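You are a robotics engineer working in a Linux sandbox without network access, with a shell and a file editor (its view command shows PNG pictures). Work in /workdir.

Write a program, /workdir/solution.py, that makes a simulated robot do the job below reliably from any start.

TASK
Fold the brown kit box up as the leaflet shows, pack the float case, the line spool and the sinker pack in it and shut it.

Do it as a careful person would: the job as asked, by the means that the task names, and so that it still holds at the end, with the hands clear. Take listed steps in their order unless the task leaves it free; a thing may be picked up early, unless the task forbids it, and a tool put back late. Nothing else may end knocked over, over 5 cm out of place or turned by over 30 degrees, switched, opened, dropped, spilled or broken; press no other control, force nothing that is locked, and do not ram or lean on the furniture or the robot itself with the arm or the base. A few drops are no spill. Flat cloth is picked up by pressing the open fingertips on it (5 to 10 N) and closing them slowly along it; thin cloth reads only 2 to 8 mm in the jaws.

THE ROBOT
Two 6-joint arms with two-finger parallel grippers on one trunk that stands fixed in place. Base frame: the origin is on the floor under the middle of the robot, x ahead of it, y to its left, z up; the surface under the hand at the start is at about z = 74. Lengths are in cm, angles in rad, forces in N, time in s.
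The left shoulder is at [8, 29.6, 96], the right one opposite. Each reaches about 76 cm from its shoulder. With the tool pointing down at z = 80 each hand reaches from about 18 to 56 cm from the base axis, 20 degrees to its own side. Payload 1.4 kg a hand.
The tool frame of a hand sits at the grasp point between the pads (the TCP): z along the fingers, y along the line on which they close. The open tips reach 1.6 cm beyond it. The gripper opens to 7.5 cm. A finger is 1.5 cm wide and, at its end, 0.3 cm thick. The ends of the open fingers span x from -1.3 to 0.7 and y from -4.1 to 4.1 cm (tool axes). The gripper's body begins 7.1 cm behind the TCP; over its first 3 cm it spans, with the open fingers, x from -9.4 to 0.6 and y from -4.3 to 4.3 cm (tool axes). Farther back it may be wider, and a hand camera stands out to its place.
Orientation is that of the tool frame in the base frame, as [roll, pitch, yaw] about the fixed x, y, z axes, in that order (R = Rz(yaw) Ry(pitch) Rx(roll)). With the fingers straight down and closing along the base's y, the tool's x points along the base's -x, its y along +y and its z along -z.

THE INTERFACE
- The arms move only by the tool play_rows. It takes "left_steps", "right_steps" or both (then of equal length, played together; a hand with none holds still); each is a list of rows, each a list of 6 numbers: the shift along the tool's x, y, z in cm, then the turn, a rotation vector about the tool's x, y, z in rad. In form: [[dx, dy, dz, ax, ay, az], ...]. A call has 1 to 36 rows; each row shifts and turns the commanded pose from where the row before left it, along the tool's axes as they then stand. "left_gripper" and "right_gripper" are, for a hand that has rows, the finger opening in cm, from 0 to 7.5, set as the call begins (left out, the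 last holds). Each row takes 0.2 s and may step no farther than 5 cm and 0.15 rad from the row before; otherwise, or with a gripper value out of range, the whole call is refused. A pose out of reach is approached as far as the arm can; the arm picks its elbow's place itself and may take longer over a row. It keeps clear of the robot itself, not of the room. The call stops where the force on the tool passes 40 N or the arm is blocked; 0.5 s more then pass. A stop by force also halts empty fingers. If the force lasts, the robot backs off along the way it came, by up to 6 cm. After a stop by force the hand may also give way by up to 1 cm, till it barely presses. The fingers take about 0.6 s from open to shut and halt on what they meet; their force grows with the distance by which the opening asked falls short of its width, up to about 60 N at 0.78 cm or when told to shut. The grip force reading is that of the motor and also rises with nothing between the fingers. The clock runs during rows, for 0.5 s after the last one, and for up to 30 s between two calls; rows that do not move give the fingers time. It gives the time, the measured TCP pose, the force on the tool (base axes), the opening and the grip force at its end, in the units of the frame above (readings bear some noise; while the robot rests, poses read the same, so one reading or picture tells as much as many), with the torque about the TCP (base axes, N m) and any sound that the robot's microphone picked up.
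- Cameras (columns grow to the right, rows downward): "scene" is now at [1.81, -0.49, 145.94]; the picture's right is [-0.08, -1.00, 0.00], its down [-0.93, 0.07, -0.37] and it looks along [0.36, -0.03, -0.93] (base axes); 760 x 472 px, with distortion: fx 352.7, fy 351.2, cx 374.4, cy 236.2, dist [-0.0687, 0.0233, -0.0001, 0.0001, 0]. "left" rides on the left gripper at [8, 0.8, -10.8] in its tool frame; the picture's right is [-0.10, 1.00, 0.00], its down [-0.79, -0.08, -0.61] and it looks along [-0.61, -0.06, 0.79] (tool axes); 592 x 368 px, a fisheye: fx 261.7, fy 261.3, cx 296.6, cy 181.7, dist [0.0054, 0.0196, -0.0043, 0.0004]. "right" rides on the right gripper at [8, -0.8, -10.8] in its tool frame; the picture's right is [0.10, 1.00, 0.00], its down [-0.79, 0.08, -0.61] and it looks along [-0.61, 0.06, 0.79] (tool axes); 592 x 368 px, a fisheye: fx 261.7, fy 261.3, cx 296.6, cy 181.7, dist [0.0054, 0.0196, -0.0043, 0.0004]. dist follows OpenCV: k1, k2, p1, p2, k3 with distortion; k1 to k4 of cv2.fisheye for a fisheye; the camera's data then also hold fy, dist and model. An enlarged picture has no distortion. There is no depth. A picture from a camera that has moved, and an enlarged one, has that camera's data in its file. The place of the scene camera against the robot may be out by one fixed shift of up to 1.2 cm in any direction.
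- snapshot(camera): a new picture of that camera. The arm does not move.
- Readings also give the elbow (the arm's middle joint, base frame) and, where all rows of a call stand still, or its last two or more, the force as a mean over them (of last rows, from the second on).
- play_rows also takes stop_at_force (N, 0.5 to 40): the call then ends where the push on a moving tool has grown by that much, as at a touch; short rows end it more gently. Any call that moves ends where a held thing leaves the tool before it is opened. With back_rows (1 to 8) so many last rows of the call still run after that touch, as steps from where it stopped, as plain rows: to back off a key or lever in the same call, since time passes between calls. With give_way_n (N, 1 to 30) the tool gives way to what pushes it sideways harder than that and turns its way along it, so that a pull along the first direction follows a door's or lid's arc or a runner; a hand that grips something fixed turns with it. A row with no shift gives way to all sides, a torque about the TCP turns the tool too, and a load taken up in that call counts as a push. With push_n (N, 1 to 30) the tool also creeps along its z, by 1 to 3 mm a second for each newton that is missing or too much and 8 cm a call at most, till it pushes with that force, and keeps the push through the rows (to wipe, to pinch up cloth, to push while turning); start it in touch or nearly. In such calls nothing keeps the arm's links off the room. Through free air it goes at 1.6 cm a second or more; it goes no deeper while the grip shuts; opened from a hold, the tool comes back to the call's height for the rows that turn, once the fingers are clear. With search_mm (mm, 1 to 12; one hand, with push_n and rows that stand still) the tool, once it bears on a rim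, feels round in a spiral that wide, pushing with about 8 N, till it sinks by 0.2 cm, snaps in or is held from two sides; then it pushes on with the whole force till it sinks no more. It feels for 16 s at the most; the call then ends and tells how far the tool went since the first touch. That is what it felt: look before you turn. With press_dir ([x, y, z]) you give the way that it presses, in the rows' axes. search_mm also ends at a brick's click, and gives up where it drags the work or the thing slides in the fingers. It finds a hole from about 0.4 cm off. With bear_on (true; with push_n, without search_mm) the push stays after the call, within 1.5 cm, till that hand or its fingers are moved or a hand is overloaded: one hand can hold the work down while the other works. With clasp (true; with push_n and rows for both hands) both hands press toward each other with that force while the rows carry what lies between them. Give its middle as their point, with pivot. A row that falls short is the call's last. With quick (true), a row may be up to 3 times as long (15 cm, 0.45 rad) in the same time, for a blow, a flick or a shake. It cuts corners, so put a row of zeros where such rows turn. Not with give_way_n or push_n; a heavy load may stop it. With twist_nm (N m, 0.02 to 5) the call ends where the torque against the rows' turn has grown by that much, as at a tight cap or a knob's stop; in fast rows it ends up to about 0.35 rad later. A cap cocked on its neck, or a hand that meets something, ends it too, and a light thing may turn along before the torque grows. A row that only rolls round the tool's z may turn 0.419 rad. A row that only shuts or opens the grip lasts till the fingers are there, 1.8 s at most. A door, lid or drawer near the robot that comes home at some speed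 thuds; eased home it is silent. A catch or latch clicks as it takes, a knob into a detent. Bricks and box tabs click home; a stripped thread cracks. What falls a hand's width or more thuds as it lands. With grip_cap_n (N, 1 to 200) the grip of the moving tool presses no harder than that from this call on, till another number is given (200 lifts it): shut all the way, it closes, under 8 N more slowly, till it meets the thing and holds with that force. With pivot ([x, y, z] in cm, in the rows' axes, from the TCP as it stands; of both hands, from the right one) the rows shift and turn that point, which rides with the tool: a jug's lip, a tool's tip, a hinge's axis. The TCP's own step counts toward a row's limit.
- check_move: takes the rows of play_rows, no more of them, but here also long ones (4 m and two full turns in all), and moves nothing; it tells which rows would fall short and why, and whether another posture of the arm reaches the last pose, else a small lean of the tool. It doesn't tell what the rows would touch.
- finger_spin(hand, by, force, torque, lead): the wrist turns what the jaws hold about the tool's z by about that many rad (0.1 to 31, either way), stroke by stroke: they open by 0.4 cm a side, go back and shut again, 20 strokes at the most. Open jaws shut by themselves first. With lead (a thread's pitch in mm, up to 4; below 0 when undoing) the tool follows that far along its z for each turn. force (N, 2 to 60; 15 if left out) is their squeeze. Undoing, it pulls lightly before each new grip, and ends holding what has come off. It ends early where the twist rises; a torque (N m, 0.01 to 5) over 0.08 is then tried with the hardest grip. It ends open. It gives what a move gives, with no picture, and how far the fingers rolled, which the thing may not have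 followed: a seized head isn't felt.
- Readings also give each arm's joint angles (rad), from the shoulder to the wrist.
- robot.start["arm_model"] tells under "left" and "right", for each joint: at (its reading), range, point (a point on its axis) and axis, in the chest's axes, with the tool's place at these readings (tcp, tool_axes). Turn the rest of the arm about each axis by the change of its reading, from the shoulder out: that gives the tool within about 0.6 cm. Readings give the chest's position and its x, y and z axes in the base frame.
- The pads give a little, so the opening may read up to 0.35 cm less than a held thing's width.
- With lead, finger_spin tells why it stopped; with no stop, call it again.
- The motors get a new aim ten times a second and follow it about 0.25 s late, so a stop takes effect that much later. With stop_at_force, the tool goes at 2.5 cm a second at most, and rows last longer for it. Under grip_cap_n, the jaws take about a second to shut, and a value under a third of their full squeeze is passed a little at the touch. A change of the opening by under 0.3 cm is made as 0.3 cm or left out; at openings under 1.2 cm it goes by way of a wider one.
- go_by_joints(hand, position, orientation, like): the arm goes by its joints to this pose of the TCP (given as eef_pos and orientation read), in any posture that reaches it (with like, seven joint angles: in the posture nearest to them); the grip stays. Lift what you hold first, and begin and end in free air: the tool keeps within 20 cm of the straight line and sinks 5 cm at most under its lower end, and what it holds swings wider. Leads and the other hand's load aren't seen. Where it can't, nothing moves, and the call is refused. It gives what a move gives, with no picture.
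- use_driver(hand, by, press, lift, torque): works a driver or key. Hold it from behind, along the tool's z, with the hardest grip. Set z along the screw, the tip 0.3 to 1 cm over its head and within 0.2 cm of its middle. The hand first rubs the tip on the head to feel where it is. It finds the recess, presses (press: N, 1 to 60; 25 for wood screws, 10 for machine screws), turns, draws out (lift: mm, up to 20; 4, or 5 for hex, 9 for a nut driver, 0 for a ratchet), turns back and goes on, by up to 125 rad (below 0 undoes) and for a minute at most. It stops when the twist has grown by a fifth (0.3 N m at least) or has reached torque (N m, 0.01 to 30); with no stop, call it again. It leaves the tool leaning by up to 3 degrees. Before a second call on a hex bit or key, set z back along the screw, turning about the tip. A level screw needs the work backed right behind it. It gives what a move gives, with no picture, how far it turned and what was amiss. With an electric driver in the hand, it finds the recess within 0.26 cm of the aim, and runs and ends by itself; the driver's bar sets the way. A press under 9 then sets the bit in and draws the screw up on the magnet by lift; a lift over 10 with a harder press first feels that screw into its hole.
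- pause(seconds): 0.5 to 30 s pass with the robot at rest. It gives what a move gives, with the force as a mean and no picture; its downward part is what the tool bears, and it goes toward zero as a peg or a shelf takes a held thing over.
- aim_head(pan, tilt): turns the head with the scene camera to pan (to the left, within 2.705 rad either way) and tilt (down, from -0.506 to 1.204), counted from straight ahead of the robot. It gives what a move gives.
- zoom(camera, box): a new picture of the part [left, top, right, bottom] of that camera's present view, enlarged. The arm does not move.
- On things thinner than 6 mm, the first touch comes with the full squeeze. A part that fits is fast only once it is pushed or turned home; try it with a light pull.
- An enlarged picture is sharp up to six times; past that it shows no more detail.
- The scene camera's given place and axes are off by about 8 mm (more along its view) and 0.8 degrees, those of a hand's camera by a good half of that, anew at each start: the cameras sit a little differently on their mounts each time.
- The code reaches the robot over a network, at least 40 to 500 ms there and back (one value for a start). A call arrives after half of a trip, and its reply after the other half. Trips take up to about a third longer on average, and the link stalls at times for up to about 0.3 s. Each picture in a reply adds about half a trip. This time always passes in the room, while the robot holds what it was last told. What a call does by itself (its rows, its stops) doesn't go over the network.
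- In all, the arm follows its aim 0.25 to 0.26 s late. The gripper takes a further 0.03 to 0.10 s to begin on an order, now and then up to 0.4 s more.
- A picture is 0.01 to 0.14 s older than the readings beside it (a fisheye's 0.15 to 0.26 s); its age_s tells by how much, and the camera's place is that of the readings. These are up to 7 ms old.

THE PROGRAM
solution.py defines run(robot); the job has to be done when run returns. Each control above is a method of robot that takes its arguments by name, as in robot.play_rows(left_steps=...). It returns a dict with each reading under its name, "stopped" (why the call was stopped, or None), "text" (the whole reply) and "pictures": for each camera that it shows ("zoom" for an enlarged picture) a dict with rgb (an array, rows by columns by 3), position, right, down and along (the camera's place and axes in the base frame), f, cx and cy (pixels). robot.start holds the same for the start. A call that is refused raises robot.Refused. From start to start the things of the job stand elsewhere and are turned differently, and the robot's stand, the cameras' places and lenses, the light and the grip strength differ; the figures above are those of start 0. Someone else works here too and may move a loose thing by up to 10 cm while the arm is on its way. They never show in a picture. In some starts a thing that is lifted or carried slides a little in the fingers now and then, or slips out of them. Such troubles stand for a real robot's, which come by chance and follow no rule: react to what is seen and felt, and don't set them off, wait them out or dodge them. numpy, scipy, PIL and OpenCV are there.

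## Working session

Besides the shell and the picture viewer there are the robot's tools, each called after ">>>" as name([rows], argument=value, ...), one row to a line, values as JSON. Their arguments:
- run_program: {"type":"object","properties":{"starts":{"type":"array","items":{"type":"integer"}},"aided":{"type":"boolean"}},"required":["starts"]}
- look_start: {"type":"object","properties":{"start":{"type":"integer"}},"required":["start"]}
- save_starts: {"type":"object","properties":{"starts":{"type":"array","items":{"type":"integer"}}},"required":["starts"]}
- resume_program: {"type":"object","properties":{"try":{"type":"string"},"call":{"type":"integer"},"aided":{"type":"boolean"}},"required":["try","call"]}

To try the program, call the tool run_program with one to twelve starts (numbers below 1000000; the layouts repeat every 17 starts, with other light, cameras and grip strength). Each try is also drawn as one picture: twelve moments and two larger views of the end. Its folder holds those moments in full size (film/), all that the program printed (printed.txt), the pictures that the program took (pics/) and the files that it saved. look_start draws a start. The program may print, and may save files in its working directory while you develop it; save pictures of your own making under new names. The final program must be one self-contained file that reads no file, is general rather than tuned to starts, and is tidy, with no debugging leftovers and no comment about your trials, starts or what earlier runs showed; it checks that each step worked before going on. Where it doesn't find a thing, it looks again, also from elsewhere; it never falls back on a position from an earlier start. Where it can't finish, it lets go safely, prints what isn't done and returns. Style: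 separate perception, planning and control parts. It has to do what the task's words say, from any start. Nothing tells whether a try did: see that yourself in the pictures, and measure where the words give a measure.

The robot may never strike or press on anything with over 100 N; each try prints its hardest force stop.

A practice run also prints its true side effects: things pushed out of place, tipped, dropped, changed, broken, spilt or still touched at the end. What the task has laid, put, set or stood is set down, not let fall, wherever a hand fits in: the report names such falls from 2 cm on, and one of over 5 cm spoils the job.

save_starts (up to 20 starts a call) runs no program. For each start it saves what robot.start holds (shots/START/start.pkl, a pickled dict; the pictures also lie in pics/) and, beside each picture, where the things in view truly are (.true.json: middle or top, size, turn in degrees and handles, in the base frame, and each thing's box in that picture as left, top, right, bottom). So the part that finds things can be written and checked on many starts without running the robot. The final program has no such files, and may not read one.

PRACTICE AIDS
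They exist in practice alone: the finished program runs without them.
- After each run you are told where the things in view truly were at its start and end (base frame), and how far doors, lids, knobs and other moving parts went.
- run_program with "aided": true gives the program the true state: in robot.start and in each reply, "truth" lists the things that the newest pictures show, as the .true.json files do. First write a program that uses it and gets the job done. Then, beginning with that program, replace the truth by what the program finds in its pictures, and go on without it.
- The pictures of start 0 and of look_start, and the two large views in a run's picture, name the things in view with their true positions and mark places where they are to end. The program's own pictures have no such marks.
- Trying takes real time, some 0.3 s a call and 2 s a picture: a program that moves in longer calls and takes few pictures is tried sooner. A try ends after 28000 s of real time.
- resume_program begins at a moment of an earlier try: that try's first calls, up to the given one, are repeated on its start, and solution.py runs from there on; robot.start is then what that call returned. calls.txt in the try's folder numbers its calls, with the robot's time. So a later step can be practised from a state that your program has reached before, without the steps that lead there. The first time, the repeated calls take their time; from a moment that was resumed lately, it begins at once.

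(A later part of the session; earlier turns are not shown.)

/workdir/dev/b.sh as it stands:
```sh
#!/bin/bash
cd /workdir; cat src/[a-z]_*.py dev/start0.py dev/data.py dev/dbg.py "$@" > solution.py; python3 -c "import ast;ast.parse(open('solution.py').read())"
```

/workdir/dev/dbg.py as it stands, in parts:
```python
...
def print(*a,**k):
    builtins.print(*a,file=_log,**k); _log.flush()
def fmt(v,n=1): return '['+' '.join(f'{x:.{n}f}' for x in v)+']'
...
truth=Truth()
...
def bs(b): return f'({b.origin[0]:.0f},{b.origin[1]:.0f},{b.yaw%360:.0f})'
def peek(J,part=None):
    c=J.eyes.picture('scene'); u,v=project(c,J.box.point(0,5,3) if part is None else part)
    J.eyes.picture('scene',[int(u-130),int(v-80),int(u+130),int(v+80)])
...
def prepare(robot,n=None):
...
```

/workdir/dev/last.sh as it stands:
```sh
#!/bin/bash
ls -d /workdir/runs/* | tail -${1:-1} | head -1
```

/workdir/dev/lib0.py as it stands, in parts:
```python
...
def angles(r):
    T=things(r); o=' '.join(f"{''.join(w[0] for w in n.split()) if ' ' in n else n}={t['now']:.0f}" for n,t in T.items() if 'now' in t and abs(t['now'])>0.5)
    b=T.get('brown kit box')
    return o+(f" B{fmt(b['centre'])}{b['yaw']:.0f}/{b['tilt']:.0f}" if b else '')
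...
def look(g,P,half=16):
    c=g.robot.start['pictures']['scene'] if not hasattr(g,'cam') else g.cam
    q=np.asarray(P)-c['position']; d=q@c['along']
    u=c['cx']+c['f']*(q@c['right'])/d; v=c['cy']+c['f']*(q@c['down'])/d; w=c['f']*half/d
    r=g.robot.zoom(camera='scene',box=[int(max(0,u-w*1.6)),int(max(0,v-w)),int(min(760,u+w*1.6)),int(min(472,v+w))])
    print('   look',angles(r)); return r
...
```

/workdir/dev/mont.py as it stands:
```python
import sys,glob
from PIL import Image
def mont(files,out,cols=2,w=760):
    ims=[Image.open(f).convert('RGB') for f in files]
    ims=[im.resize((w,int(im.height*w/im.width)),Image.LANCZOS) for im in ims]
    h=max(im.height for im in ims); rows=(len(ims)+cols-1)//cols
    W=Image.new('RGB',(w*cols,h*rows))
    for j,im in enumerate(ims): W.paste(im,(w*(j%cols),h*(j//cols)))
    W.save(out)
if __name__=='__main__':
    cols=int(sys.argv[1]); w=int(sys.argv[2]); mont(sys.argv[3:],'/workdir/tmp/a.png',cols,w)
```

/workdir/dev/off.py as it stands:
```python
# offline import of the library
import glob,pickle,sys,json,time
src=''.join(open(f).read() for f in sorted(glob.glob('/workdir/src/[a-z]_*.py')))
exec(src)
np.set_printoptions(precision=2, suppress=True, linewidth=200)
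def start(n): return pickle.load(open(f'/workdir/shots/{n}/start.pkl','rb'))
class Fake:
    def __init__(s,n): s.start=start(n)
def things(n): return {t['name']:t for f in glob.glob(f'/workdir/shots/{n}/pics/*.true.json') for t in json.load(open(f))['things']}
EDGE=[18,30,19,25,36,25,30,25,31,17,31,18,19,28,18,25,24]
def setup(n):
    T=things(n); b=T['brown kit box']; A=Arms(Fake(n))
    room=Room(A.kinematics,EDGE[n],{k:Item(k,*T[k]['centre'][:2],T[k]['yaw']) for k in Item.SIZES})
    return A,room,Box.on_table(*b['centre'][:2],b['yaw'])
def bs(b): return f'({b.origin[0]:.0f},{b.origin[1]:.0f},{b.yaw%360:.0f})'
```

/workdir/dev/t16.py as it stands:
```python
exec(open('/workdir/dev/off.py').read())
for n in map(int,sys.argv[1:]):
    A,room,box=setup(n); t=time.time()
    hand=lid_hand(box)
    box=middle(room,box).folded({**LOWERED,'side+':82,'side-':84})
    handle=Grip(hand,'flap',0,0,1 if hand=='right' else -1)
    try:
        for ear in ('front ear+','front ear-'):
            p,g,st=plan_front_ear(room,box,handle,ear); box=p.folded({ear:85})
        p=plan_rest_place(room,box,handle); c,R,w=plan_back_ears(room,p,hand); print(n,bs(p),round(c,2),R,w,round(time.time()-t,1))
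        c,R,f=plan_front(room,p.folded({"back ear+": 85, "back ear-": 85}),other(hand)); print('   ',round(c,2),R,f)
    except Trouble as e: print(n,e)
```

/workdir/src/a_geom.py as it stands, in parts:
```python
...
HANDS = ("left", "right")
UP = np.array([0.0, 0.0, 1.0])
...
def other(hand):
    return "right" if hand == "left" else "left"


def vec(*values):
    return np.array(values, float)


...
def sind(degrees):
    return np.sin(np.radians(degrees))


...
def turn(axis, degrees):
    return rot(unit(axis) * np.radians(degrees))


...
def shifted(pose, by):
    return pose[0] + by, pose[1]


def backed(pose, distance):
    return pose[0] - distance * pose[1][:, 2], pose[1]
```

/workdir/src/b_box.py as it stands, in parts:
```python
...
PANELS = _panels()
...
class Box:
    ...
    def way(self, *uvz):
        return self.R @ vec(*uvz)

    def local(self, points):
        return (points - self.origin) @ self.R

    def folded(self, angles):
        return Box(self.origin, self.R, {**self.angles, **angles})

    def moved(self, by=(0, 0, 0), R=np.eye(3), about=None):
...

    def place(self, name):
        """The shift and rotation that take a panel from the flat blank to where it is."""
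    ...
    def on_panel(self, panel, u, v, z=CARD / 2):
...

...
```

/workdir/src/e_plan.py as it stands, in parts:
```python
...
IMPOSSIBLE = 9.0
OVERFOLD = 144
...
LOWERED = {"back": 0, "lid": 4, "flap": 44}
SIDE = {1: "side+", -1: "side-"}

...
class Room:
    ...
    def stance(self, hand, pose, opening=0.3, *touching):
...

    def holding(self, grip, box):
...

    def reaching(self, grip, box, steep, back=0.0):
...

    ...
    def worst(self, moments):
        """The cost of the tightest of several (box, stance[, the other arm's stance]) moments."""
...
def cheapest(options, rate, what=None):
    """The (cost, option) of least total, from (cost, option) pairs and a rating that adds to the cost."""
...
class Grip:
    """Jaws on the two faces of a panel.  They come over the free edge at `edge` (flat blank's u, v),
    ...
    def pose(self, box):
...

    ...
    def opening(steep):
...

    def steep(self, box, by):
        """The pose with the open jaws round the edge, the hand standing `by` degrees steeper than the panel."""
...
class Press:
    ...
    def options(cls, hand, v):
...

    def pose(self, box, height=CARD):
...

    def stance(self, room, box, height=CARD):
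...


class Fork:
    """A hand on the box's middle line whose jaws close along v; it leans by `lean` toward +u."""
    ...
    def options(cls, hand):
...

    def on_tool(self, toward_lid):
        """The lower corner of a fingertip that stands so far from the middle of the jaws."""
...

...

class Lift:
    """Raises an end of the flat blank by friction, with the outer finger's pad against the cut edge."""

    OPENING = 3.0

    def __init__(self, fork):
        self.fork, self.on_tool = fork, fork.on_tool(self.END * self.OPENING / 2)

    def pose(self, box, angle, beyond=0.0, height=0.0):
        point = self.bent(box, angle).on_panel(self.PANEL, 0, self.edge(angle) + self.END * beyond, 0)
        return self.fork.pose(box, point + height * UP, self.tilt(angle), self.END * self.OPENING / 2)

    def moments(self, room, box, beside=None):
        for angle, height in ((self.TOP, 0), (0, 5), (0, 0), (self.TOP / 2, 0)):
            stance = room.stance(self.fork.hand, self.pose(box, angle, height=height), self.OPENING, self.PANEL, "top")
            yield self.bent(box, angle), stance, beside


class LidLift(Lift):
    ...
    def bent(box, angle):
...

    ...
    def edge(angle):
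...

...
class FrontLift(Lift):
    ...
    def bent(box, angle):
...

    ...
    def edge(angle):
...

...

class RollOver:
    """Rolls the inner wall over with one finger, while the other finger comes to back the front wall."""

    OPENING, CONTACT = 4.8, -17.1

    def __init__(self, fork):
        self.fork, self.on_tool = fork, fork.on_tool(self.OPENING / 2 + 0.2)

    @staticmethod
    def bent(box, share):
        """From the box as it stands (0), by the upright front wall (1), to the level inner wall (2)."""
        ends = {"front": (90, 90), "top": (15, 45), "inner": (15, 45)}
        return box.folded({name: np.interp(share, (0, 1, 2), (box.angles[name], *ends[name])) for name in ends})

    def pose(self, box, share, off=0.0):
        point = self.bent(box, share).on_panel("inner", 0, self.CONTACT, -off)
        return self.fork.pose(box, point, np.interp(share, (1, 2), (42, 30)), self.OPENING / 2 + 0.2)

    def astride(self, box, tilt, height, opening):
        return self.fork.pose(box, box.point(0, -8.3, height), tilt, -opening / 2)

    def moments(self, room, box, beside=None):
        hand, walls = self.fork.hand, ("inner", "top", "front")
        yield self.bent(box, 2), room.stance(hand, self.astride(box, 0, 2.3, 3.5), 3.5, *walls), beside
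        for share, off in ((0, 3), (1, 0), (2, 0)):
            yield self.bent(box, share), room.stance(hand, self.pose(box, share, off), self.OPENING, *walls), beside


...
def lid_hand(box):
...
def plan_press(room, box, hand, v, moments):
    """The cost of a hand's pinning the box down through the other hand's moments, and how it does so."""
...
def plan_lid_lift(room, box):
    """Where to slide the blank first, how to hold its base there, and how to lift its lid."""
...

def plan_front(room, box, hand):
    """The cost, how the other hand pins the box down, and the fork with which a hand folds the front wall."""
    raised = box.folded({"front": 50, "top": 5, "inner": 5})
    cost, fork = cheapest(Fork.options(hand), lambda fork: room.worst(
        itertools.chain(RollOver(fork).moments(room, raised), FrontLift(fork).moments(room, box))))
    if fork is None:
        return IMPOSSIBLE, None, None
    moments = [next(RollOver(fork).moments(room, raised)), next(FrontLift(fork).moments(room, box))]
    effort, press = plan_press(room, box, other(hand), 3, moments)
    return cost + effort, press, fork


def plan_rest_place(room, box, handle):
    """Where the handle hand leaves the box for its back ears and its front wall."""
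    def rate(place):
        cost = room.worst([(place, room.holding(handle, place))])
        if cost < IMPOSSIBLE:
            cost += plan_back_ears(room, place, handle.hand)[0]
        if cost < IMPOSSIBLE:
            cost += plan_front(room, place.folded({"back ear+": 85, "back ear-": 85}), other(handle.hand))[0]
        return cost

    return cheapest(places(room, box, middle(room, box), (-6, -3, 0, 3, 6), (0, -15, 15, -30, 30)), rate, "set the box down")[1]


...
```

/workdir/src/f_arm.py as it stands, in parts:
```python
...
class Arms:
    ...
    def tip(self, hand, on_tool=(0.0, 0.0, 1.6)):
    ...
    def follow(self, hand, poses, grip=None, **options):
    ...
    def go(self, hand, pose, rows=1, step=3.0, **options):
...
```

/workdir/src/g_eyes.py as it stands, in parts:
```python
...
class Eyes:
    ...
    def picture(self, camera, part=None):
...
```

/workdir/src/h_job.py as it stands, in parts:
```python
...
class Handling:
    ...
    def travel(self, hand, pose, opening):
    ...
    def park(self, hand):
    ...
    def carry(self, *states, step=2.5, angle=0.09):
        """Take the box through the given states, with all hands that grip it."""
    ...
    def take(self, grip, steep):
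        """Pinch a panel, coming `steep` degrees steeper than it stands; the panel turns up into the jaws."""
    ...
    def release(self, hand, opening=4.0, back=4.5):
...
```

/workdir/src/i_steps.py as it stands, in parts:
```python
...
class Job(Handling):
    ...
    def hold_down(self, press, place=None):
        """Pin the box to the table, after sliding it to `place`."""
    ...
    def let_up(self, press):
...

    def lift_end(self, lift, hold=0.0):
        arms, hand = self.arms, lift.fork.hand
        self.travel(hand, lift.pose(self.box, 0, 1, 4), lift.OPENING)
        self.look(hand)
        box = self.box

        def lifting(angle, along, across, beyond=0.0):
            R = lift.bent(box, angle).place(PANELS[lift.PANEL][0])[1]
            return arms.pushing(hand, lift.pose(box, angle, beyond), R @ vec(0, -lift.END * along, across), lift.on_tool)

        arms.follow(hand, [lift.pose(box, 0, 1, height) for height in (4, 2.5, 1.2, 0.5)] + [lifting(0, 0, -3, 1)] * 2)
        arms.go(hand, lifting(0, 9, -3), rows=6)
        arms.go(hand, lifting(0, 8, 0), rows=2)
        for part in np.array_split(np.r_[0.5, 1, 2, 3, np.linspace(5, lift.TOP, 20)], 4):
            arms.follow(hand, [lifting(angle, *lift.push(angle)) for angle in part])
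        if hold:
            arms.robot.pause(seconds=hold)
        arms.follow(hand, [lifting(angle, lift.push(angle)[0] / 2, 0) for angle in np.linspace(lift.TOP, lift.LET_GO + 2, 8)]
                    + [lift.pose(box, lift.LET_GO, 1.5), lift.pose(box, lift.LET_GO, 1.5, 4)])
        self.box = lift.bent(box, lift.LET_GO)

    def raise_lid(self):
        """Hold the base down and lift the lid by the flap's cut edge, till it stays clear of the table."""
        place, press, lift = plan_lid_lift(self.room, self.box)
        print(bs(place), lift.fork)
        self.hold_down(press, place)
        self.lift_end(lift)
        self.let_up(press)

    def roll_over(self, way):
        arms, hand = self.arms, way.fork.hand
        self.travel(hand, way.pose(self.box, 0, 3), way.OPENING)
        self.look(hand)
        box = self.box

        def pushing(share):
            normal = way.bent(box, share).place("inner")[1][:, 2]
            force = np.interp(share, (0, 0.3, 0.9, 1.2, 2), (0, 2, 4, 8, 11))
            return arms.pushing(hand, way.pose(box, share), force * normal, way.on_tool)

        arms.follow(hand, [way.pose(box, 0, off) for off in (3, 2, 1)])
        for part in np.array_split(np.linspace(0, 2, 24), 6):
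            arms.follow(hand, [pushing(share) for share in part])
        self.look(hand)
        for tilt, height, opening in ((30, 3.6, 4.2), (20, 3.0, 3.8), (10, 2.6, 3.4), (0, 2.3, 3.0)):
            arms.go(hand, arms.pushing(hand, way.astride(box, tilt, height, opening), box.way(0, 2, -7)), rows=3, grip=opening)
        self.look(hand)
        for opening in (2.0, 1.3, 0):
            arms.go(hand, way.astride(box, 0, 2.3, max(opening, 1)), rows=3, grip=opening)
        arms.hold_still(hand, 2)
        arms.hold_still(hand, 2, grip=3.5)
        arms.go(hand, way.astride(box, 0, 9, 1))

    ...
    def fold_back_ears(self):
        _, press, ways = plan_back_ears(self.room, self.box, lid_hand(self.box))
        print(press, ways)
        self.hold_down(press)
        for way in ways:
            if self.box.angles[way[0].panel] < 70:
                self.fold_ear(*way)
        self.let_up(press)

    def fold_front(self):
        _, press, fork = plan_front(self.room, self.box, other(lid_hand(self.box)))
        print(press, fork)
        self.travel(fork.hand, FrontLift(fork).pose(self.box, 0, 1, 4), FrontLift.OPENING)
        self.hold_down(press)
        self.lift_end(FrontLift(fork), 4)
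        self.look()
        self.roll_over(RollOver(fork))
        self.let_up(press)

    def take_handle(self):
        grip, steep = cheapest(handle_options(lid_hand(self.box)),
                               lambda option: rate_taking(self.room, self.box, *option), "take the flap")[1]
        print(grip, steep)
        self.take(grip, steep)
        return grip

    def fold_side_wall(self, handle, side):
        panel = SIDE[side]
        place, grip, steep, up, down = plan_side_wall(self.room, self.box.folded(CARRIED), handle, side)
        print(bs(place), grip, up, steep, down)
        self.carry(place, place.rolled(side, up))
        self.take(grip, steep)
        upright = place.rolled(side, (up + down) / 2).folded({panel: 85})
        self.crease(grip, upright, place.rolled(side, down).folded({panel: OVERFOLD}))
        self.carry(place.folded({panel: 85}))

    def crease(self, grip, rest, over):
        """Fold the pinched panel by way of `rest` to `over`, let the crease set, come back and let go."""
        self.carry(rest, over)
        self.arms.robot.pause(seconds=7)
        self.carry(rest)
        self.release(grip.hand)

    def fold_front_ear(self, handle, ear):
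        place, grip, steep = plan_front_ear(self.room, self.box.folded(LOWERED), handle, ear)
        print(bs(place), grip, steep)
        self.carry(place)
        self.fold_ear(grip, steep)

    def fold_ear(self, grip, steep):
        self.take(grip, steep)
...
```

```bash
cd /workdir; D=$(dev/last.sh); echo $D; grep -v ^CAL $D/log.txt | cut -c1-170
```

```text
/workdir/runs/037_start3
(39,0,180)
left press [-0.   -0.64 -0.77] at -11.5 [(right back ear+ along -0.2 lean -0.0 facing 1.0, 25), (right back ear- along 0.5 lean 30.0 facing 1.0, 0)]
30 B=-1 L=14 fl=15 s+=82 w+=1 fe+=84 be+=84 s-=84 fe-=84 be-=85 B[39.9 1.0]179
right press [ 0.32  0.32 -0.89] at 3 left fork lean 0 facing 1
#31 306s l[0.1 -18.4 4.5] F[-1 1 -0] w3.0/0 
#32 308s r[-0.8 2.7 6.4] F[-1 -1 -0] w0.0/43 
#34 310s r[-0.9 2.8 0.9] F[-0 -0 0] w0.0/43 
#35 311s r[-0.3 3.4 0.0] F[0 1 -20] w0.0/44  B[39.8 1.0]179
#36 312s l[0.1 -18.5 4.6] F[-1 0 1] w3.0/0 
#38 314s l[0.5 -18.6 -0.1] F[0 0 -0] w3.0/0 
#39 316s l[0.5 -17.1 0.0] F[-1 9 -1] w3.1/4 
#40 317s l[0.5 -17.2 0.4] F[-2 8 1] w3.1/3 F=2 B[39.8 0.9]179
#41 318s l[0.2 -15.0 3.2] F[-0 1 1] w3.0/0 F=0
#42 320s l[0.0 -12.1 8.3] F[0 1 -0] w3.0/0 
#43 322s l[0.0 -6.9 10.5] F[-1 -0 -0] w3.0/0 
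#44 324s l[-0.2 -0.5 9.5] F[-1 0 -0] w3.0/0 
#46 331s l[0.1 -12.8 14.5] F[-1 -1 0] w3.0/0 
#48 333s l[-0.3 -18.8 1.1] F[-6 6 -24] w4.7/0 
#50 335s l[-0.3 -18.6 1.2] F[1 6 -12] w4.7/0 
#51 336s l[0.3 -17.2 3.6] F[0 0 1] w4.8/0 
#52 337s l[0.6 -13.0 7.2] F[0 0 2] w4.8/0 
#53 339s l[0.6 -8.2 7.1] F[-2 1 -1] w4.8/0 
#54 340s l[0.9 -7.1 5.2] F[-0 -0 -1] w4.8/0 
#55 342s l[1.2 -7.9 3.1] F[-2 0 -1] w4.8/0 
#56 343s l[1.7 -9.5 1.0] F[-1 -0 -0] w4.8/0 
#58 344s l[0.8 -7.1 3.0] F[-1 -0 1] w4.2/0 
#59 345s l[0.8 -6.7 2.1] F[-0 0 -0] w3.8/0 
#60 347s l[0.7 -6.5 1.5] F[-2 1 -1] w3.4/0 
#61 348s l[0.5 -6.1 0.9] F[-1 0 -0] w3.0/0 
#63 349s l[0.1 -7.3 2.5] F[2 -1 0] w2.0/0 
#64 350s l[0.2 -7.6 2.5] F[-0 0 0] w1.3/0 
#65 352s l[0.2 -7.7 2.4] F[-0 -1 0] w0.0/43 
#66 352s l[0.2 -7.7 2.4] F[1 -0 -0] w0.0/43 
#67 354s l[0.2 -7.8 2.4] F[-0 0 0] w3.5/0 
#68 355s l[0.2 -7.8 9.1] F[-2 0 -0] w3.5/0 
#69 356s r[-1.1 2.7 5.6] F[0 -0 1] w0.0/44 
#70 360s l[17.0 -40.9 24.9] F[1 1 -0] w3.5/0 
#71 363s r[15.2 42.8 24.7] F[1 -0 -0] w0.0/43 
END T=1 I=1 L=14 fl=15 s+=82 w+=1 fe+=84 be+=84 s-=84 fe-=84 be-=85 B[39.8 0.9]179
```

```bash
cd /workdir; cat > dev/x8.py <<'E'
def job(robot):
    J=prepare(robot,3); A=J.arms; arms=A; hand='left'
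    lift=FrontLift(Fork('left',0,1)); box=J.box
    def lifting(angle, along, across, beyond=0.0):
        R = lift.bent(box, angle).place(PANELS[lift.PANEL][0])[1]
        return arms.pushing(hand, lift.pose(box, angle, beyond), R @ vec(0, -lift.END * along, across), lift.on_tool)
    arms.follow(hand, [lift.pose(box, 0, 1, height) for height in (4, 2.5, 1.2, 0.5)] + [lifting(0, 0, -3, 1)] * 2)
    arms.go(hand, lifting(0, 12, -3), rows=6)
    J.eyes.picture('left',[200,100,450,300])
    for ac in (-1.5,0):
        arms.go(hand, lifting(0, 12, ac), rows=2)
    for angle in (0.5,1,2,3,4,6,8,10,13,16,20):
        arms.follow(hand,[lifting(angle,12,0)])
        print('    ',angle,fmt(box.local(A.tip(hand,lift.on_tool)),2),fmt(box.local(truth.box.on_panel('inner',0,-18.93,0)),2))
        if angle in (2,6): J.eyes.picture('left',[200,100,450,300])
        if angle>4 and truth.box.angles['front']<1: break
E
dev/b.sh dev/x8.py; sed -n 135,139p runs/037_start3/calls.txt
```

```text
135 311.0 s play_rows
136 312.1 s play_rows
137 312.2 s snapshot
138 314.0 s play_rows
139 315.8 s play_rows
```

>>> resume_program(try="037_start3", call=137, aided=true)

```text
start 3: the program ran to its end; ended at 324 s after 15 calls; force stops 0; side effects: kit box is still touched; picture: runs/038_start3/film.png
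truly, at the start (base frame, cm): brown kit box middle [42.4, -0.3, 74.1], turned 169.0 degrees; float case middle [44.1, 27.2, 74.9], turned 6.0 degrees; brown kit box inside top [42.4, -0.4, 74.3], turned 169.0 degrees; line spool middle [57.7, 24.4, 74.8], turned -103.0 degrees; sinker pack middle [47.7, -41.4, 74.9], turned -96.0 degrees; brown kit box right back ear middle [29.3, -8.5, 74.1], turned to 0.0 degrees (shut 90.0, open 0.0); brown kit box back wall middle [40.3, -10.8, 74.1], turned to -0.0 degrees (shut 90.0, open 0.0); brown kit box right lid wing middle [28.2, -19.1, 74.1], turned to 0.0 degrees (shut 90.0, open 0.0); brown kit box right side middle [31.4, 2.0, 74.1], turned to 0.0 degrees (shut 90.0, open 0.0); brown kit box lid middle [38.2, -20.8, 74.1], turned to 0.0 degrees (shut 90.0, open 0.0); brown kit box left back ear middle [51.3, -13.0, 74.1], turned to 0.0 degrees (shut 90.0, open 0.0); brown kit box left lid wing middle [48.1, -23.1, 74.1], turned to 0.0 degrees (shut 90.0, open 0.0); brown kit box lid flap middle [36.3, -30.3, 74.1], turned to 0.0 degrees (shut 90.0, open 0.0); brown kit box left side middle [53.4, -2.5, 74.1], turned to 0.0 degrees (shut 90.0, open 0.0); brown kit box right front ear middle [33.6, 12.5, 74.1], turned to -0.0 degrees (shut 90.0, open 0.0); brown kit box front wall middle [44.5, 10.2, 74.1], turned to -0.0 degrees (shut 90.0, open 0.0)
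truly, at the end (base frame, cm): brown kit box middle [39.8, 0.5, 74.1], turned 179.0 degrees; float case middle [44.1, 27.2, 74.9], turned 6.0 degrees; brown kit box inside top [39.8, 0.4, 74.3], turned 179.0 degrees; line spool middle [57.7, 24.4, 74.8], turned -103.0 degrees; brown kit box wall top middle [40.1, 14.2, 74.2], turned to 0.0 degrees (shut 90.0, open 0.0); brown kit box front wall middle [40.0, 11.3, 74.1], turned to -0.0 degrees (shut 90.0, open 0.0); brown kit box inner wall middle [40.1, 17.0, 74.2], turned to 0.2 degrees (shut 90.0, open 0.0); brown kit box back wall middle [39.7, -10.2, 74.1], turned to 0.0 degrees (shut 90.0, open 0.0); brown kit box left back ear middle [45.8, -7.6, 77.0], turned to 85.2 degrees (shut 90.0, open 0.0); brown kit box right back ear middle [33.5, -7.5, 77.1], turned to 83.9 degrees (shut 90.0, open 0.0); brown kit box right front ear middle [33.9, 8.8, 77.1], turned to 83.7 degrees (shut 90.0, open 0.0); brown kit box left front ear middle [46.0, 8.6, 77.0], turned to 83.9 degrees (shut 90.0, open 0.0); brown kit box left side middle [48.8, 0.4, 76.7], turned to 84.1 degrees (shut 90.0, open 0.0); brown kit box right side middle [30.8, 0.7, 76.7], turned to 82.2 degrees (shut 90.0, open 0.0); brown kit box lid middle [39.5, -20.1, 76.1], turned to 14.4 degrees (shut 90.0, open 0.0); brown kit box left lid wing middle [49.7, -20.6, 76.1], turned to -0.0 degrees (shut 90.0, open 0.0)
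truly, parts that move: brown kit box right back ear turns from 90 (shut) to 0 (open) degrees: 0 at the start, -1.2 to 142.6 on the way, 83.9 at the end; brown kit box back wall turns from 90 (shut) to 0 (open) degrees: -0 at the start, -1.4 to -0 on the way, 0 at the end; brown kit box right lid wing turns from 90 (shut) to 0 (open) degrees: 0 at the start, 0 to 1.4 on the way, 1.4 at the end; brown kit box right side turns from 90 (shut) to 0 (open) degrees: 0 at the start, 0 to 89.8 on the way, 82.2 at the end; brown kit box lid turns from 90 (shut) to 0 (open) degrees: 0 at the start, 0 to 28.3 on the way, 14.4 at the end; brown kit box left back ear turns from 90 (shut) to 0 (open) degrees: 0 at the start, -1 to 144.6 on the way, 85.2 at the end; brown kit box left lid wing turns from 90 (shut) to 0 (open) degrees: 0 at the start, 0 to 0 on the way, -0 at the end; brown kit box lid flap turns from 90 (shut) to 0 (open) degrees: 0 at the start, 0 to 28.1 on the way, 14.9 at the end
```

```bash
cd /workdir; D=$(dev/last.sh); echo $D; grep -v ^CAL $D/log.txt | cut -c1-170; ls $D/pics; python3 dev/mont.py 3 1400 $D/pics/*zoom*.png
```

```text
/workdir/runs/038_start3
#1 314s l[0.3 -18.8 -0.1] F[-0 0 -0] w3.0/0 L=14 s+=82 fe+=84 be+=84 s-=84 fe-=84 be-=85 B[39.8 1.0]179
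#2 316s l[0.3 -17.0 0.2] F[-3 12 -1] w3.1/6  B[39.8 0.9]179
#4 317s l[0.3 -17.1 0.4] F[1 10 -0] w3.1/5  B[39.8 0.6]179
#5 318s l[0.3 -17.1 0.7] F[-0 11 0] w3.1/6 F=2 T=2 I=1
#6 319s l[0.3 -17.1 0.7] F[0 10 0] w3.1/5 
     0.5 [0.31 -18.16 0.35] [-0.04 -18.53 0.58]
#7 319s l[0.3 -17.1 0.8] F[-1 9 -0] w3.1/5 
     1 [0.30 -18.17 0.49] [-0.04 -18.53 0.73]
#8 320s l[0.3 -17.1 1.0] F[-3 9 -1] w3.1/4 F=3 T=2 I=2
     2 [0.31 -18.14 0.69] [-0.06 -18.50 0.97]
#10 321s l[0.3 -17.0 1.2] F[-0 11 1] w3.1/4 
     3 [0.29 -18.11 0.81] [-0.06 -18.48 1.10]
#11 322s l[0.3 -17.0 1.3] F[-1 9 -0] w3.1/4 T=4 I=4
     4 [0.28 -18.09 0.96] [-0.06 -18.47 1.21]
#12 323s l[0.3 -16.9 1.7] F[-2 10 -1] w3.1/4 T=6 I=5 B[39.8 0.5]179
     6 [0.33 -17.99 1.34] [-0.06 -18.39 1.63]
#14 323s l[0.3 -16.9 2.0] F[1 8 -1] w3.1/5 F=4
     8 [0.26 -17.97 1.64] [-0.06 -18.33 1.92]
#15 324s l[0.1 -12.7 3.4] F[-1 0 0] w3.0/0 F=-0 T=0 I=0
     10 [0.07 -13.72 2.87] [-0.06 -18.52 0.02]
END L=14 s+=82 fe+=84 be+=84 s-=84 fe-=84 be-=85 B[39.8 0.5]179
172_left.json
172_left.png
175_zoom.json
175_zoom.png
181_zoom.json
181_zoom.png
186_zoom.json
186_zoom.png
```

View /workdir/tmp/a.png

```text
read_image /workdir/tmp/a.png failed: ret.returncode=1, ret.stderr=b'convert: the picture is 4200x1400 pixels; each side may be at most 4096\n'
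```

```bash
cd /workdir; ls old; ls runs | head -50; cat dev/e3.py | head -40
```

```text
f_ops_straddle.py
002_start1
003_start1
004_start3
005_start3
006_start3
007_start3
008_start3
009_start3
010_start3
011_start3
012_start3
013_start3
014_start3
015_start3
016_start3
017_start3
018_start3
019_start3
020_start3
021_start3
022_start3
023_start3
024_start3
025_start13
025_start3
025_start7
026_start13
026_start3
027_start3
028_start3
029_start3
030_start3
031_start3
032_start3
033_start3
034_start3
035_start3
036_start3
037_start3
038_start3
def localbox(g,h,B):
    c=g.robot.snapshot(camera=h)['pictures'][h]
    o,R,q=fit_flat(c,B.o,B.R); print('fit',o-B.o,np.degrees(logR(R@B.R.T)),q['n'],q['rms'])
    N=Box((0,0),0); N.o,N.R=o,R; return N
def run(robot):
    g=Rig(robot); B=truebox(robot.start)
    g.go(right=(np.array([30,-35,100.]),g.cmd['right'][1]),left=B.T((11.2,-1,6),(0,0.3,-1),(0,-1,0)),grip={'left':7.0},tag='above')
    B=localbox(g,'left',B)
    def S(uA,z,tilt,w):
        R=rv(B.D(0,-1,0)*np.radians(tilt))@frame(B.D(0,0.3,-1),B.D(0,-1,0))
        return tip(B.P(uA,-1,z)+R[:,1]*np.sign(R[:,1]@B.D(1,0,0))*w/2,R)
    for name,cap,w1,w2,n,uA in (('a',200,5.9,5.5,3,7.4),('b',200,5.9,5.9,3,7.4),('c',8,6.1,0,3,7.4),('d',6,6.0,0,3,7.4),('e',200,5.6,5.2,2,7.4),('f',12,6.1,0,3,7.4)):
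        print('----',name)
        g.go(left=S(uA,2.0,-2.5,7),grip={'left':7.0},grip_cap_n=200,tag='low')
        B=localbox(g,'left',B)
        g.go(left=S(uA,-1.5,-2.5,7),n=4,tag='press')
        g.go(left=S(uA,-1.5,-2.5,7),n=1,grip={'left':w1},tag='close'); print(g.r['left_finger_force'])
        if cap<200:
            g.go(left=S(uA,-1.5,-2.5,7),n=1,grip={'left':0},grip_cap_n=cap,tag='close'); print(g.r['left_finger_force'])
        w=g.r['left_gripper_width']
        g.go(left=S(uA+(7-w)/2,-1.5,18,w),n=3,grip={'left':w2},tag='t18'); print(g.r['left_finger_force'])
        robot.zoom(camera='left',box=[180,100,420,250])
        g.go(left=S(uA+(7-w)/2,-1.5,32,w),n=2,tag='t32'); print(g.r['left_finger_force'])
        g.go(left=S(uA+(7-w)/2,-1.5,32,w),n=2,grip={'left':7},tag='open')
        g.go(left=S(uA+(7-w)/2,4,32,w),n=2,tag='up')
        if things(g.r)['right side']['now']>5: break
    g.r=robot.pause(seconds=5); g.show('pause')
```

```bash
cd /workdir; D=$(dev/last.sh); python3 dev/mont.py 3 460 $D/pics/*zoom*.png
```

```text
(no output)
```

View /workdir/tmp/a.png

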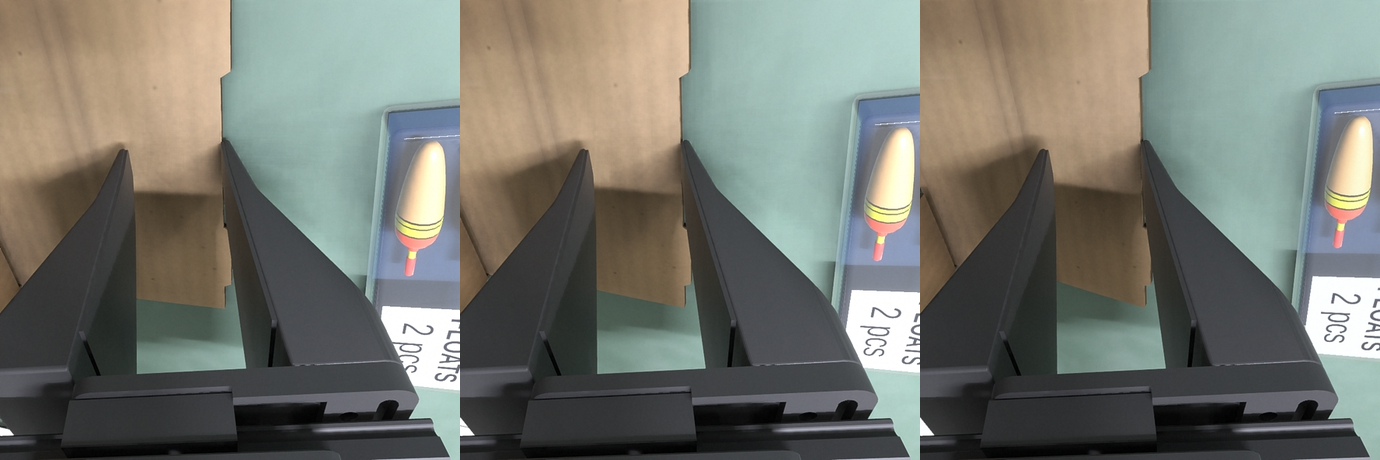

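```bash
cd /workdir; python3 - <<'E'
p='src/b_box.py'; s=open(p).read()
s=s.rstrip('\n')+'''

    def pitched(self, degrees):
        """Tipped on the table about the lid's crease, so that the front goes up."""
        return self.moved(R=turn(self.way(-1, 0, 0), degrees), about=self.point(0, 13.26, 0))
'''
open(p,'w').write(s)

p='src/e_plan.py'; s=open(p).read()
a=s.index('class Lift:'); b=s.index('class RollOver:')
s=s[:a]+'''class LidLift:
    """Raises the lid of the flat blank by friction, with the outer finger's pad against the flap's cut edge."""

    OPENING, TOP, LET_GO = 3.0, 44, 18

    def __init__(self, fork):
        self.fork, self.on_tool = fork, fork.on_tool(self.OPENING / 2)

    @staticmethod
    def bent(box, angle):
        return box.folded({"back": 5 * sind(3 * angle), "lid": angle, "flap": 0.1 * angle})

    def pose(self, box, angle, beyond=0.0, height=0.0):
        point = self.bent(box, angle).on_panel("flap", 0, 33.0 + beyond, 0)
        return self.fork.pose(box, point + height * UP, 0.8 * angle - 7, self.OPENING / 2)

    def moments(self, room, box):
        for angle, height in ((self.TOP, 0), (0, 5), (0, 0), (self.TOP / 2, 0)):
            yield self.bent(box, angle), room.stance(self.fork.hand, self.pose(box, angle, height=height), self.OPENING, "flap"), None


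'''+s[b:]
s=s.replace('''SIDE = {''','''FRONT_HELD = {"front": 8, "top": 14, "inner": 14}  # the front's postures while a hand pinches the inner wall
FRONT_UP = {"front": 91, "top": 8, "inner": 8}
FRONT_LET_GO = {"front": 55, "top": 7, "inner": 7}
PITCH = 10
SIDE = {''')
a=s.index('def plan_front(room'); b=s.index('def plan_rest_place(')
s=s[:a]+'''def plan_front(room, box, hand):
    """The cost, how the other hand pins the box down, and the grip and the fork with which a hand folds the front."""
    def lifting(grip):
        for posture in (FRONT_UP, FRONT_HELD, FRONT_LET_GO):
            yield box.folded(posture), room.holding(grip, box.folded(posture)), None
        for back in (4, 0):
            yield box.pitched(PITCH), room.reaching(grip, box.pitched(PITCH), 20, back), None

    grips = [(abs(lean) / 50, Grip(hand, "inner", 0, lean, facing)) for lean in (-30, -15, 0, 15, 30) for facing in (1, -1)]
    one, grip = cheapest(grips, lambda grip: room.worst(lifting(grip)))
    two, fork = cheapest(Fork.options(hand), lambda fork: room.worst(RollOver(fork).moments(room, box.folded(FRONT_LET_GO))))
    if grip is None or fork is None:
        return IMPOSSIBLE, None, None, None
    moments = [next(RollOver(fork).moments(room, box.folded(FRONT_LET_GO))), next(lifting(grip))]
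    effort, press = plan_press(room, box, other(hand), 3, moments)
    return one + two + effort, press, grip, fork


'''+s[b:]
open(p,'w').write(s)

p='src/i_steps.py'; s=open(p).read()
a=s.index('    def lift_end('); b=s.index('    def roll_over(')
s=s[:a]+'''    def raise_lid(self):
        """Hold the base down and lift the lid by the flap's cut edge, till it stays clear of the table."""
        place, press, lift = plan_lid_lift(self.room, self.box)
        print(bs(place), lift.fork)
        self.hold_down(press, place)
        arms, hand = self.arms, lift.fork.hand
        self.travel(hand, lift.pose(self.box, 0, 1, 4), lift.OPENING)
        self.look(hand)
        box = self.box

        def lifting(angle, along, across, beyond=0.0):
            force = lift.bent(box, angle).place("lid")[1] @ vec(0, -along, across)
            return arms.pushing(hand, lift.pose(box, angle, beyond), force, lift.on_tool)

        arms.follow(hand, [lift.pose(box, 0, 1, height) for height in (4, 2.5, 1.2, 0.5)] + [lifting(0, 0, -3, 1)] * 2)
        arms.go(hand, lifting(0, 9, -3), rows=6)
        arms.go(hand, lifting(0, 8, 0), rows=2)
        arms.follow(hand, [lifting(angle, 7, min(1.5, angle / 7)) for angle in (0.5, 1, 2, 3, *np.linspace(5, lift.TOP, 20))])
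        arms.follow(hand, [lifting(angle, 3.5, 0) for angle in np.linspace(lift.TOP, lift.LET_GO + 2, 8)]
                    + [lift.pose(box, lift.LET_GO, 1.5), lift.pose(box, lift.LET_GO, 1.5, 4)])
        self.box = lift.bent(box, lift.LET_GO)
        self.let_up(press)

'''+s[b:]
a=s.index('    def fold_front(self)'); b=s.index('    def take_handle(')
s=s[:a]+'''    def fold_front(self):
        hand = lid_hand(self.box)
        _, press, grip, fork = plan_front(self.room, self.box, other(hand))
        print(press, grip, fork)
        flat = self.box
        self.carry(flat.pitched(PITCH))
        self.take(grip, 20)
        self.carry(flat.folded(FRONT_HELD))
        self.release(hand)
        self.hold_down(press)
        self.crease(grip, self.box.folded(FRONT_LET_GO), self.box.folded(FRONT_UP))
        self.release(grip.hand)
        self.look()
        self.roll_over(RollOver(fork))
        self.let_up(press)

'''+s[b:]
s=s.replace('''            if self.box.angles[way[0].panel] < 70:
                self.fold_ear(*way)
''','''            if self.grips:
                self.release(other(press.hand))
            self.fold_ear(*way)
''')
s=s.replace('''        self.carry(rest)
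        self.release(grip.hand)
''','''        self.carry(rest)
''')
s=s.replace('''{panel: OVERFOLD}))
        self.carry(place.folded({panel: 85}))''','''{panel: OVERFOLD}))
        self.release(grip.hand)
        self.carry(place.folded({panel: 85}))''')
s=s.replace('''        self.carry(place)
        self.fold_ear(grip, steep)
''','''        self.carry(place)
        self.fold_ear(grip, steep)
        self.release(grip.hand)
''')
open(p,'w').write(s)
E
sed -i 's/c,R,f=plan_front/c,R,g,f=plan_front/; s/round(c,2),R,f)/round(c,2),R,g,f)/' dev/t16.py; python3 dev/t16.py 3 0 4 15; sed -n 120,131p runs/037_start3/calls.txt
```

```text
3 (39,-0,180) 0.61 left press [-0.   -0.64 -0.77] at -11.5 [(right back ear+ along -0.2 lean -0.0 facing 1.0, 25), (right back ear- along 0.5 lean 30.0 facing 1.0, 0)] 7.5
    0.75 right press [ 0.32  0.32 -0.89] at 3 left inner along 0 lean 0 facing -1 left fork lean 0 facing 1
0 (36,4,180) 0.62 left press [-0.   -0.64 -0.77] at -11.5 [(right back ear+ along -0.2 lean -0.0 facing 1.0, 25), (right back ear- along 0.5 lean 30.0 facing 1.0, 0)] 2.9
    0.68 right press [ 0.32  0.32 -0.89] at 3 left inner along 0 lean 0 facing -1 left fork lean 0 facing 1
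4 (44,0,165) 0.98 left press [-0.   -0.34 -0.94] at -11.5 [(right back ear+ along -0.2 lean -15.0 facing 1.0, 25), (right back ear- along 0.5 lean 10.0 facing 1.0, 0)] 1.3
    0.99 right press [-0.    0.64 -0.77] at 3 left inner along 0 lean -15 facing -1 left fork lean 0 facing 1
15 (36,-2,0) 0.61 right press [-0.    0.64 -0.77] at -11.5 [(left back ear+ along -0.5 lean -30.0 facing -1.0, 0), (left back ear- along 0.2 lean 0.0 facing -1.0, 25)] 3.1
    0.59 left press [ 0.32 -0.32 -0.89] at 3 right inner along 0 lean 0 facing 1 right fork lean 0 facing -1
120 278.7 s snapshot
121 280.3 s play_rows
122 281.9 s play_rows
123 282.7 s play_rows
124 289.3 s play_rows
125 296.9 s pause
126 299.8 s play_rows
127 300.8 s play_rows
128 302.0 s play_rows
129 303.6 s play_rows
130 303.7 s snapshot
131 305.8 s play_rows
```

```bash
cd /workdir; python3 - <<'E'
p='src/i_steps.py'; s=open(p).read()
s=s.replace('''        self.carry(flat.pitched(PITCH))
''','''        self.travel(grip.hand, backed(grip.steep(flat.pitched(PITCH), 20), 6), grip.opening(20))
        self.carry(flat.pitched(PITCH))
''')
open(p,'w').write(s)
E
cat > dev/x7.py <<'E'
def job(robot):
    J=prepare(robot,3); A=J.arms
    g=J.grips['right']=Grip('right','back ear-',0.5,30,1,1.7)
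    J.box=J.box.folded({'back ear-':85,'side-':88})
    A.go('left',shifted(A.aim['left'],5*UP))
    J.fold_front()
    for h in HANDS: J.park(h)
    J.look(); peek(J)
E
dev/b.sh dev/x7.py
```

```text
(no output)
```

>>> resume_program(try="037_start3", call=126, aided=true)

```text
start 3: the program ran to its end; ended at 368 s after 48 calls; force stops 0; side effects: none; picture: runs/039_start3/film.png
truly, at the start (base frame, cm): brown kit box middle [42.4, -0.3, 74.1], turned 169.0 degrees; float case middle [44.1, 27.2, 74.9], turned 6.0 degrees; brown kit box inside top [42.4, -0.4, 74.3], turned 169.0 degrees; line spool middle [57.7, 24.4, 74.8], turned -103.0 degrees; sinker pack middle [47.7, -41.4, 74.9], turned -96.0 degrees; brown kit box right back ear middle [29.3, -8.5, 74.1], turned to 0.0 degrees (shut 90.0, open 0.0); brown kit box back wall middle [40.3, -10.8, 74.1], turned to -0.0 degrees (shut 90.0, open 0.0); brown kit box right lid wing middle [28.2, -19.1, 74.1], turned to 0.0 degrees (shut 90.0, open 0.0); brown kit box right side middle [31.4, 2.0, 74.1], turned to 0.0 degrees (shut 90.0, open 0.0); brown kit box lid middle [38.2, -20.8, 74.1], turned to 0.0 degrees (shut 90.0, open 0.0); brown kit box left back ear middle [51.3, -13.0, 74.1], turned to 0.0 degrees (shut 90.0, open 0.0); brown kit box left lid wing middle [48.1, -23.1, 74.1], turned to 0.0 degrees (shut 90.0, open 0.0); brown kit box lid flap middle [36.3, -30.3, 74.1], turned to 0.0 degrees (shut 90.0, open 0.0); brown kit box left side middle [53.4, -2.5, 74.1], turned to 0.0 degrees (shut 90.0, open 0.0); brown kit box right front ear middle [33.6, 12.5, 74.1], turned to -0.0 degrees (shut 90.0, open 0.0); brown kit box front wall middle [44.5, 10.2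, 74.1], turned to -0.0 degrees (shut 90.0, open 0.0)
truly, at the end (base frame, cm): brown kit box middle [42.1, 1.2, 74.2], turned 176.0 degrees; float case middle [49.9, 23.8, 74.9], turned -3.0 degrees; brown kit box inside top [42.1, 1.0, 74.3], turned 176.0 degrees; line spool middle [59.0, 24.4, 74.8], turned -103.0 degrees; sinker pack middle [47.7, -41.4, 74.9], turned -96.0 degrees; brown kit box lid flap middle [39.9, -28.5, 79.3], turned to 14.9 degrees (shut 90.0, open 0.0); brown kit box right lid wing middle [30.4, -18.9, 76.3], turned to 1.4 degrees (shut 90.0, open 0.0); brown kit box lid middle [40.6, -19.4, 76.2], turned to 15.5 degrees (shut 90.0, open 0.0); brown kit box inner wall middle [43.1, 14.7, 76.8], turned to 88.1 degrees (shut 90.0, open 0.0); brown kit box right front ear middle [36.6, 9.8, 77.1], turned to 83.9 degrees (shut 90.0, open 0.0); brown kit box left lid wing middle [50.7, -20.4, 76.3], turned to -0.0 degrees (shut 90.0, open 0.0); brown kit box wall top middle [43.1, 14.8, 74.2], turned to 10.3 degrees (shut 90.0, open 0.0); brown kit box front wall middle [42.9, 11.9, 74.2], turned to 0.0 degrees (shut 90.0, open 0.0); brown kit box right back ear middle [35.3, -6.4, 77.1], turned to 83.8 degrees (shut 90.0, open 0.0); brown kit box back wall middle [41.3, -9.5, 74.2], turned to -0.0 degrees (shut 90.0, open 0.0)
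truly, parts that move: brown kit box right back ear turns from 90 (shut) to 0 (open) degrees: 0 at the start, -1.2 to 142.6 on the way, 83.8 at the end; brown kit box back wall turns from 90 (shut) to 0 (open) degrees: -0 at the start, -1.5 to 1.8 on the way, -0 at the end; brown kit box right lid wing turns from 90 (shut) to 0 (open) degrees: 0 at the start, 0 to 1.4 on the way, 1.4 at the end; brown kit box right side turns from 90 (shut) to 0 (open) degrees: 0 at the start, 0 to 89.8 on the way, 81.4 at the end; brown kit box lid turns from 90 (shut) to 0 (open) degrees: 0 at the start, 0 to 28.3 on the way, 15.5 at the end; brown kit box left back ear turns from 90 (shut) to 0 (open) degrees: 0 at the start, -1 to 144.6 on the way, 82.4 at the end; brown kit box left lid wing turns from 90 (shut) to 0 (open) degrees: 0 at the start, 0 to 0 on the way, -0 at the end; brown kit box lid flap turns from 90 (shut) to 0 (open) degrees: 0 at the start, 0 to 28.1 on the way, 14.9 at the end
```

```bash
cd /workdir; D=$(dev/last.sh); echo $D; grep -v ^CAL $D/log.txt | cut -c1-170
```

```text
/workdir/runs/039_start3
#1 301s l[1.4 -12.9 -1.1] F[2 -2 -2] w0.0/43 L=14 fe+=84 be+=84 s-=87 fe-=84 be-=86 B[40.3 1.2]179
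right press [ 0.32  0.32 -0.89] at 3 left inner along 0 lean -15 facing -1 left fork lean 20 facing 1
#2 303s l[2.3 -22.2 5.0] F[0 0 -0] w7.5/0 F=-1 s+=82 be-=84 B[39.9 1.6]178
#3 304s r[-5.4 8.7 4.2] F[-2 -1 -0] w0.2/56 B=2 s-=79 be-=78 B[42.0 1.9]171/8
#4 305s l[6.3 -19.7 -0.4] F[-0 0 -2] w7.5/0 
#6 307s l[1.7 -18.3 -0.2] F[-2 5 -15] w7.4/0 
#7 309s l[2.4 -17.5 0.7] F[-2 -1 -5] w0.2/56 F=-6 T=13 I=23 L=16 be-=75 B[41.9 1.5]169/4
#8 309s l[2.4 -17.5 0.7] F[-0 -1 -4] w0.2/57 
#9 311s l[2.4 -17.1 1.9] F[2 1 -6] w0.2/56 r[-5.0 8.2 4.0] F[-0 -2 -1] w0.2/56 F=1 T=11 I=28 B=-2 s-=82 be-=82 B[42.1 0.8]176/1
#10 312s r[-4.8 8.0 4.2] F[-0 -1 -1] w4.0/0  B[42.1 0.8]176
#11 313s r[-2.9 8.1 7.9] F[1 0 2] w4.0/0 
#12 316s r[0.7 2.7 3.9] F[0 0 0] w0.0/43 
#14 317s r[-0.5 2.8 0.6] F[-0 -0 -1] w0.0/43 T=10 I=30
#15 319s r[0.1 3.6 -0.3] F[-1 1 -20] w0.0/43 B=0
#16 322s l[2.3 -11.8 2.9] F[-5 5 -3] w0.2/56 I=114 the left forearm leant on something, up to 11 N
#18 332s l[2.2 -14.6 3.3] F[-3 2 -9] w0.2/56 T=-0 I=82 the left forearm leant on something, up to 5 N
#19 334s l[2.2 -14.7 3.4] F[1 -0 0] w4.0/0 I=67
#20 335s l[3.3 -14.9 5.9] F[-1 0 -1] w4.0/0 
#22 337s l[1.7 -21.0 1.0] F[-9 1 -25] w4.7/0 T=-1 I=53
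#24 338s l[1.6 -20.8 0.9] F[-6 7 -25] w4.7/0 w+=1
#25 340s l[1.6 -20.3 0.9] F[-5 9 -15] w4.8/0 
#26 341s l[1.6 -15.6 1.1] F[1 2 -0] w4.8/0 T=6 I=106
#27 342s l[1.5 -14.4 0.7] F[-4 12 -16] w4.8/0 T=9 I=131
#28 344s l[1.5 -14.2 0.3] F[-7 15 -29] w4.9/4 T=8 I=144
#29 345s l[1.7 -14.2 -0.1] F[-5 11 -31] w4.9/4 I=155
#30 347s l[1.8 -14.3 -0.6] F[-5 6 -34] w5.0/9 T=22
#32 348s l[1.5 -13.8 -0.1] F[-6 13 -31] w4.3/6 T=23
#33 349s l[1.6 -13.6 -0.3] F[-7 12 -33] w3.7/0 T=25
#34 350s l[1.5 -13.3 -0.0] F[-5 7 -32] w3.3/0 
#35 352s l[1.4 -12.9 0.3] F[-5 5 -32] w2.9/0 fe+=91
#37 353s l[1.1 -12.7 0.6] F[-4 0 -23] w1.9/0 fe+=90
#38 354s l[1.2 -12.4 0.4] F[-5 1 -23] w1.2/0 fe+=88
#39 356s l[1.2 -11.9 0.2] F[-4 0 -22] w0.0/43 fe+=84
#40 356s l[1.2 -11.9 0.2] F[-5 0 -22] w0.0/43 
#41 358s l[1.1 -13.3 0.8] F[-6 3 -25] w3.4/0 fe+=89
#42 359s l[1.8 -10.7 2.4] F[1 -0 -0] w3.5/0 T=12 I=124 fe+=98
#43 361s r[-0.6 2.7 5.5] F[-0 1 1] w0.0/43 T=13 I=111 fe+=99 B[42.1 0.7]176
#44 364s l[21.8 -37.1 25.3] F[1 -0 0] w3.5/0 T=10 I=88 fe+=84 B[42.1 1.2]176
#45 368s r[14.4 44.7 24.3] F[0 -1 0] w0.0/44 fl=15
END T=10 I=88 L=16 fl=15 s+=81 w+=1 fe+=84 be+=84 s-=82 fe-=84 be-=82 B[42.1 1.2]176
```

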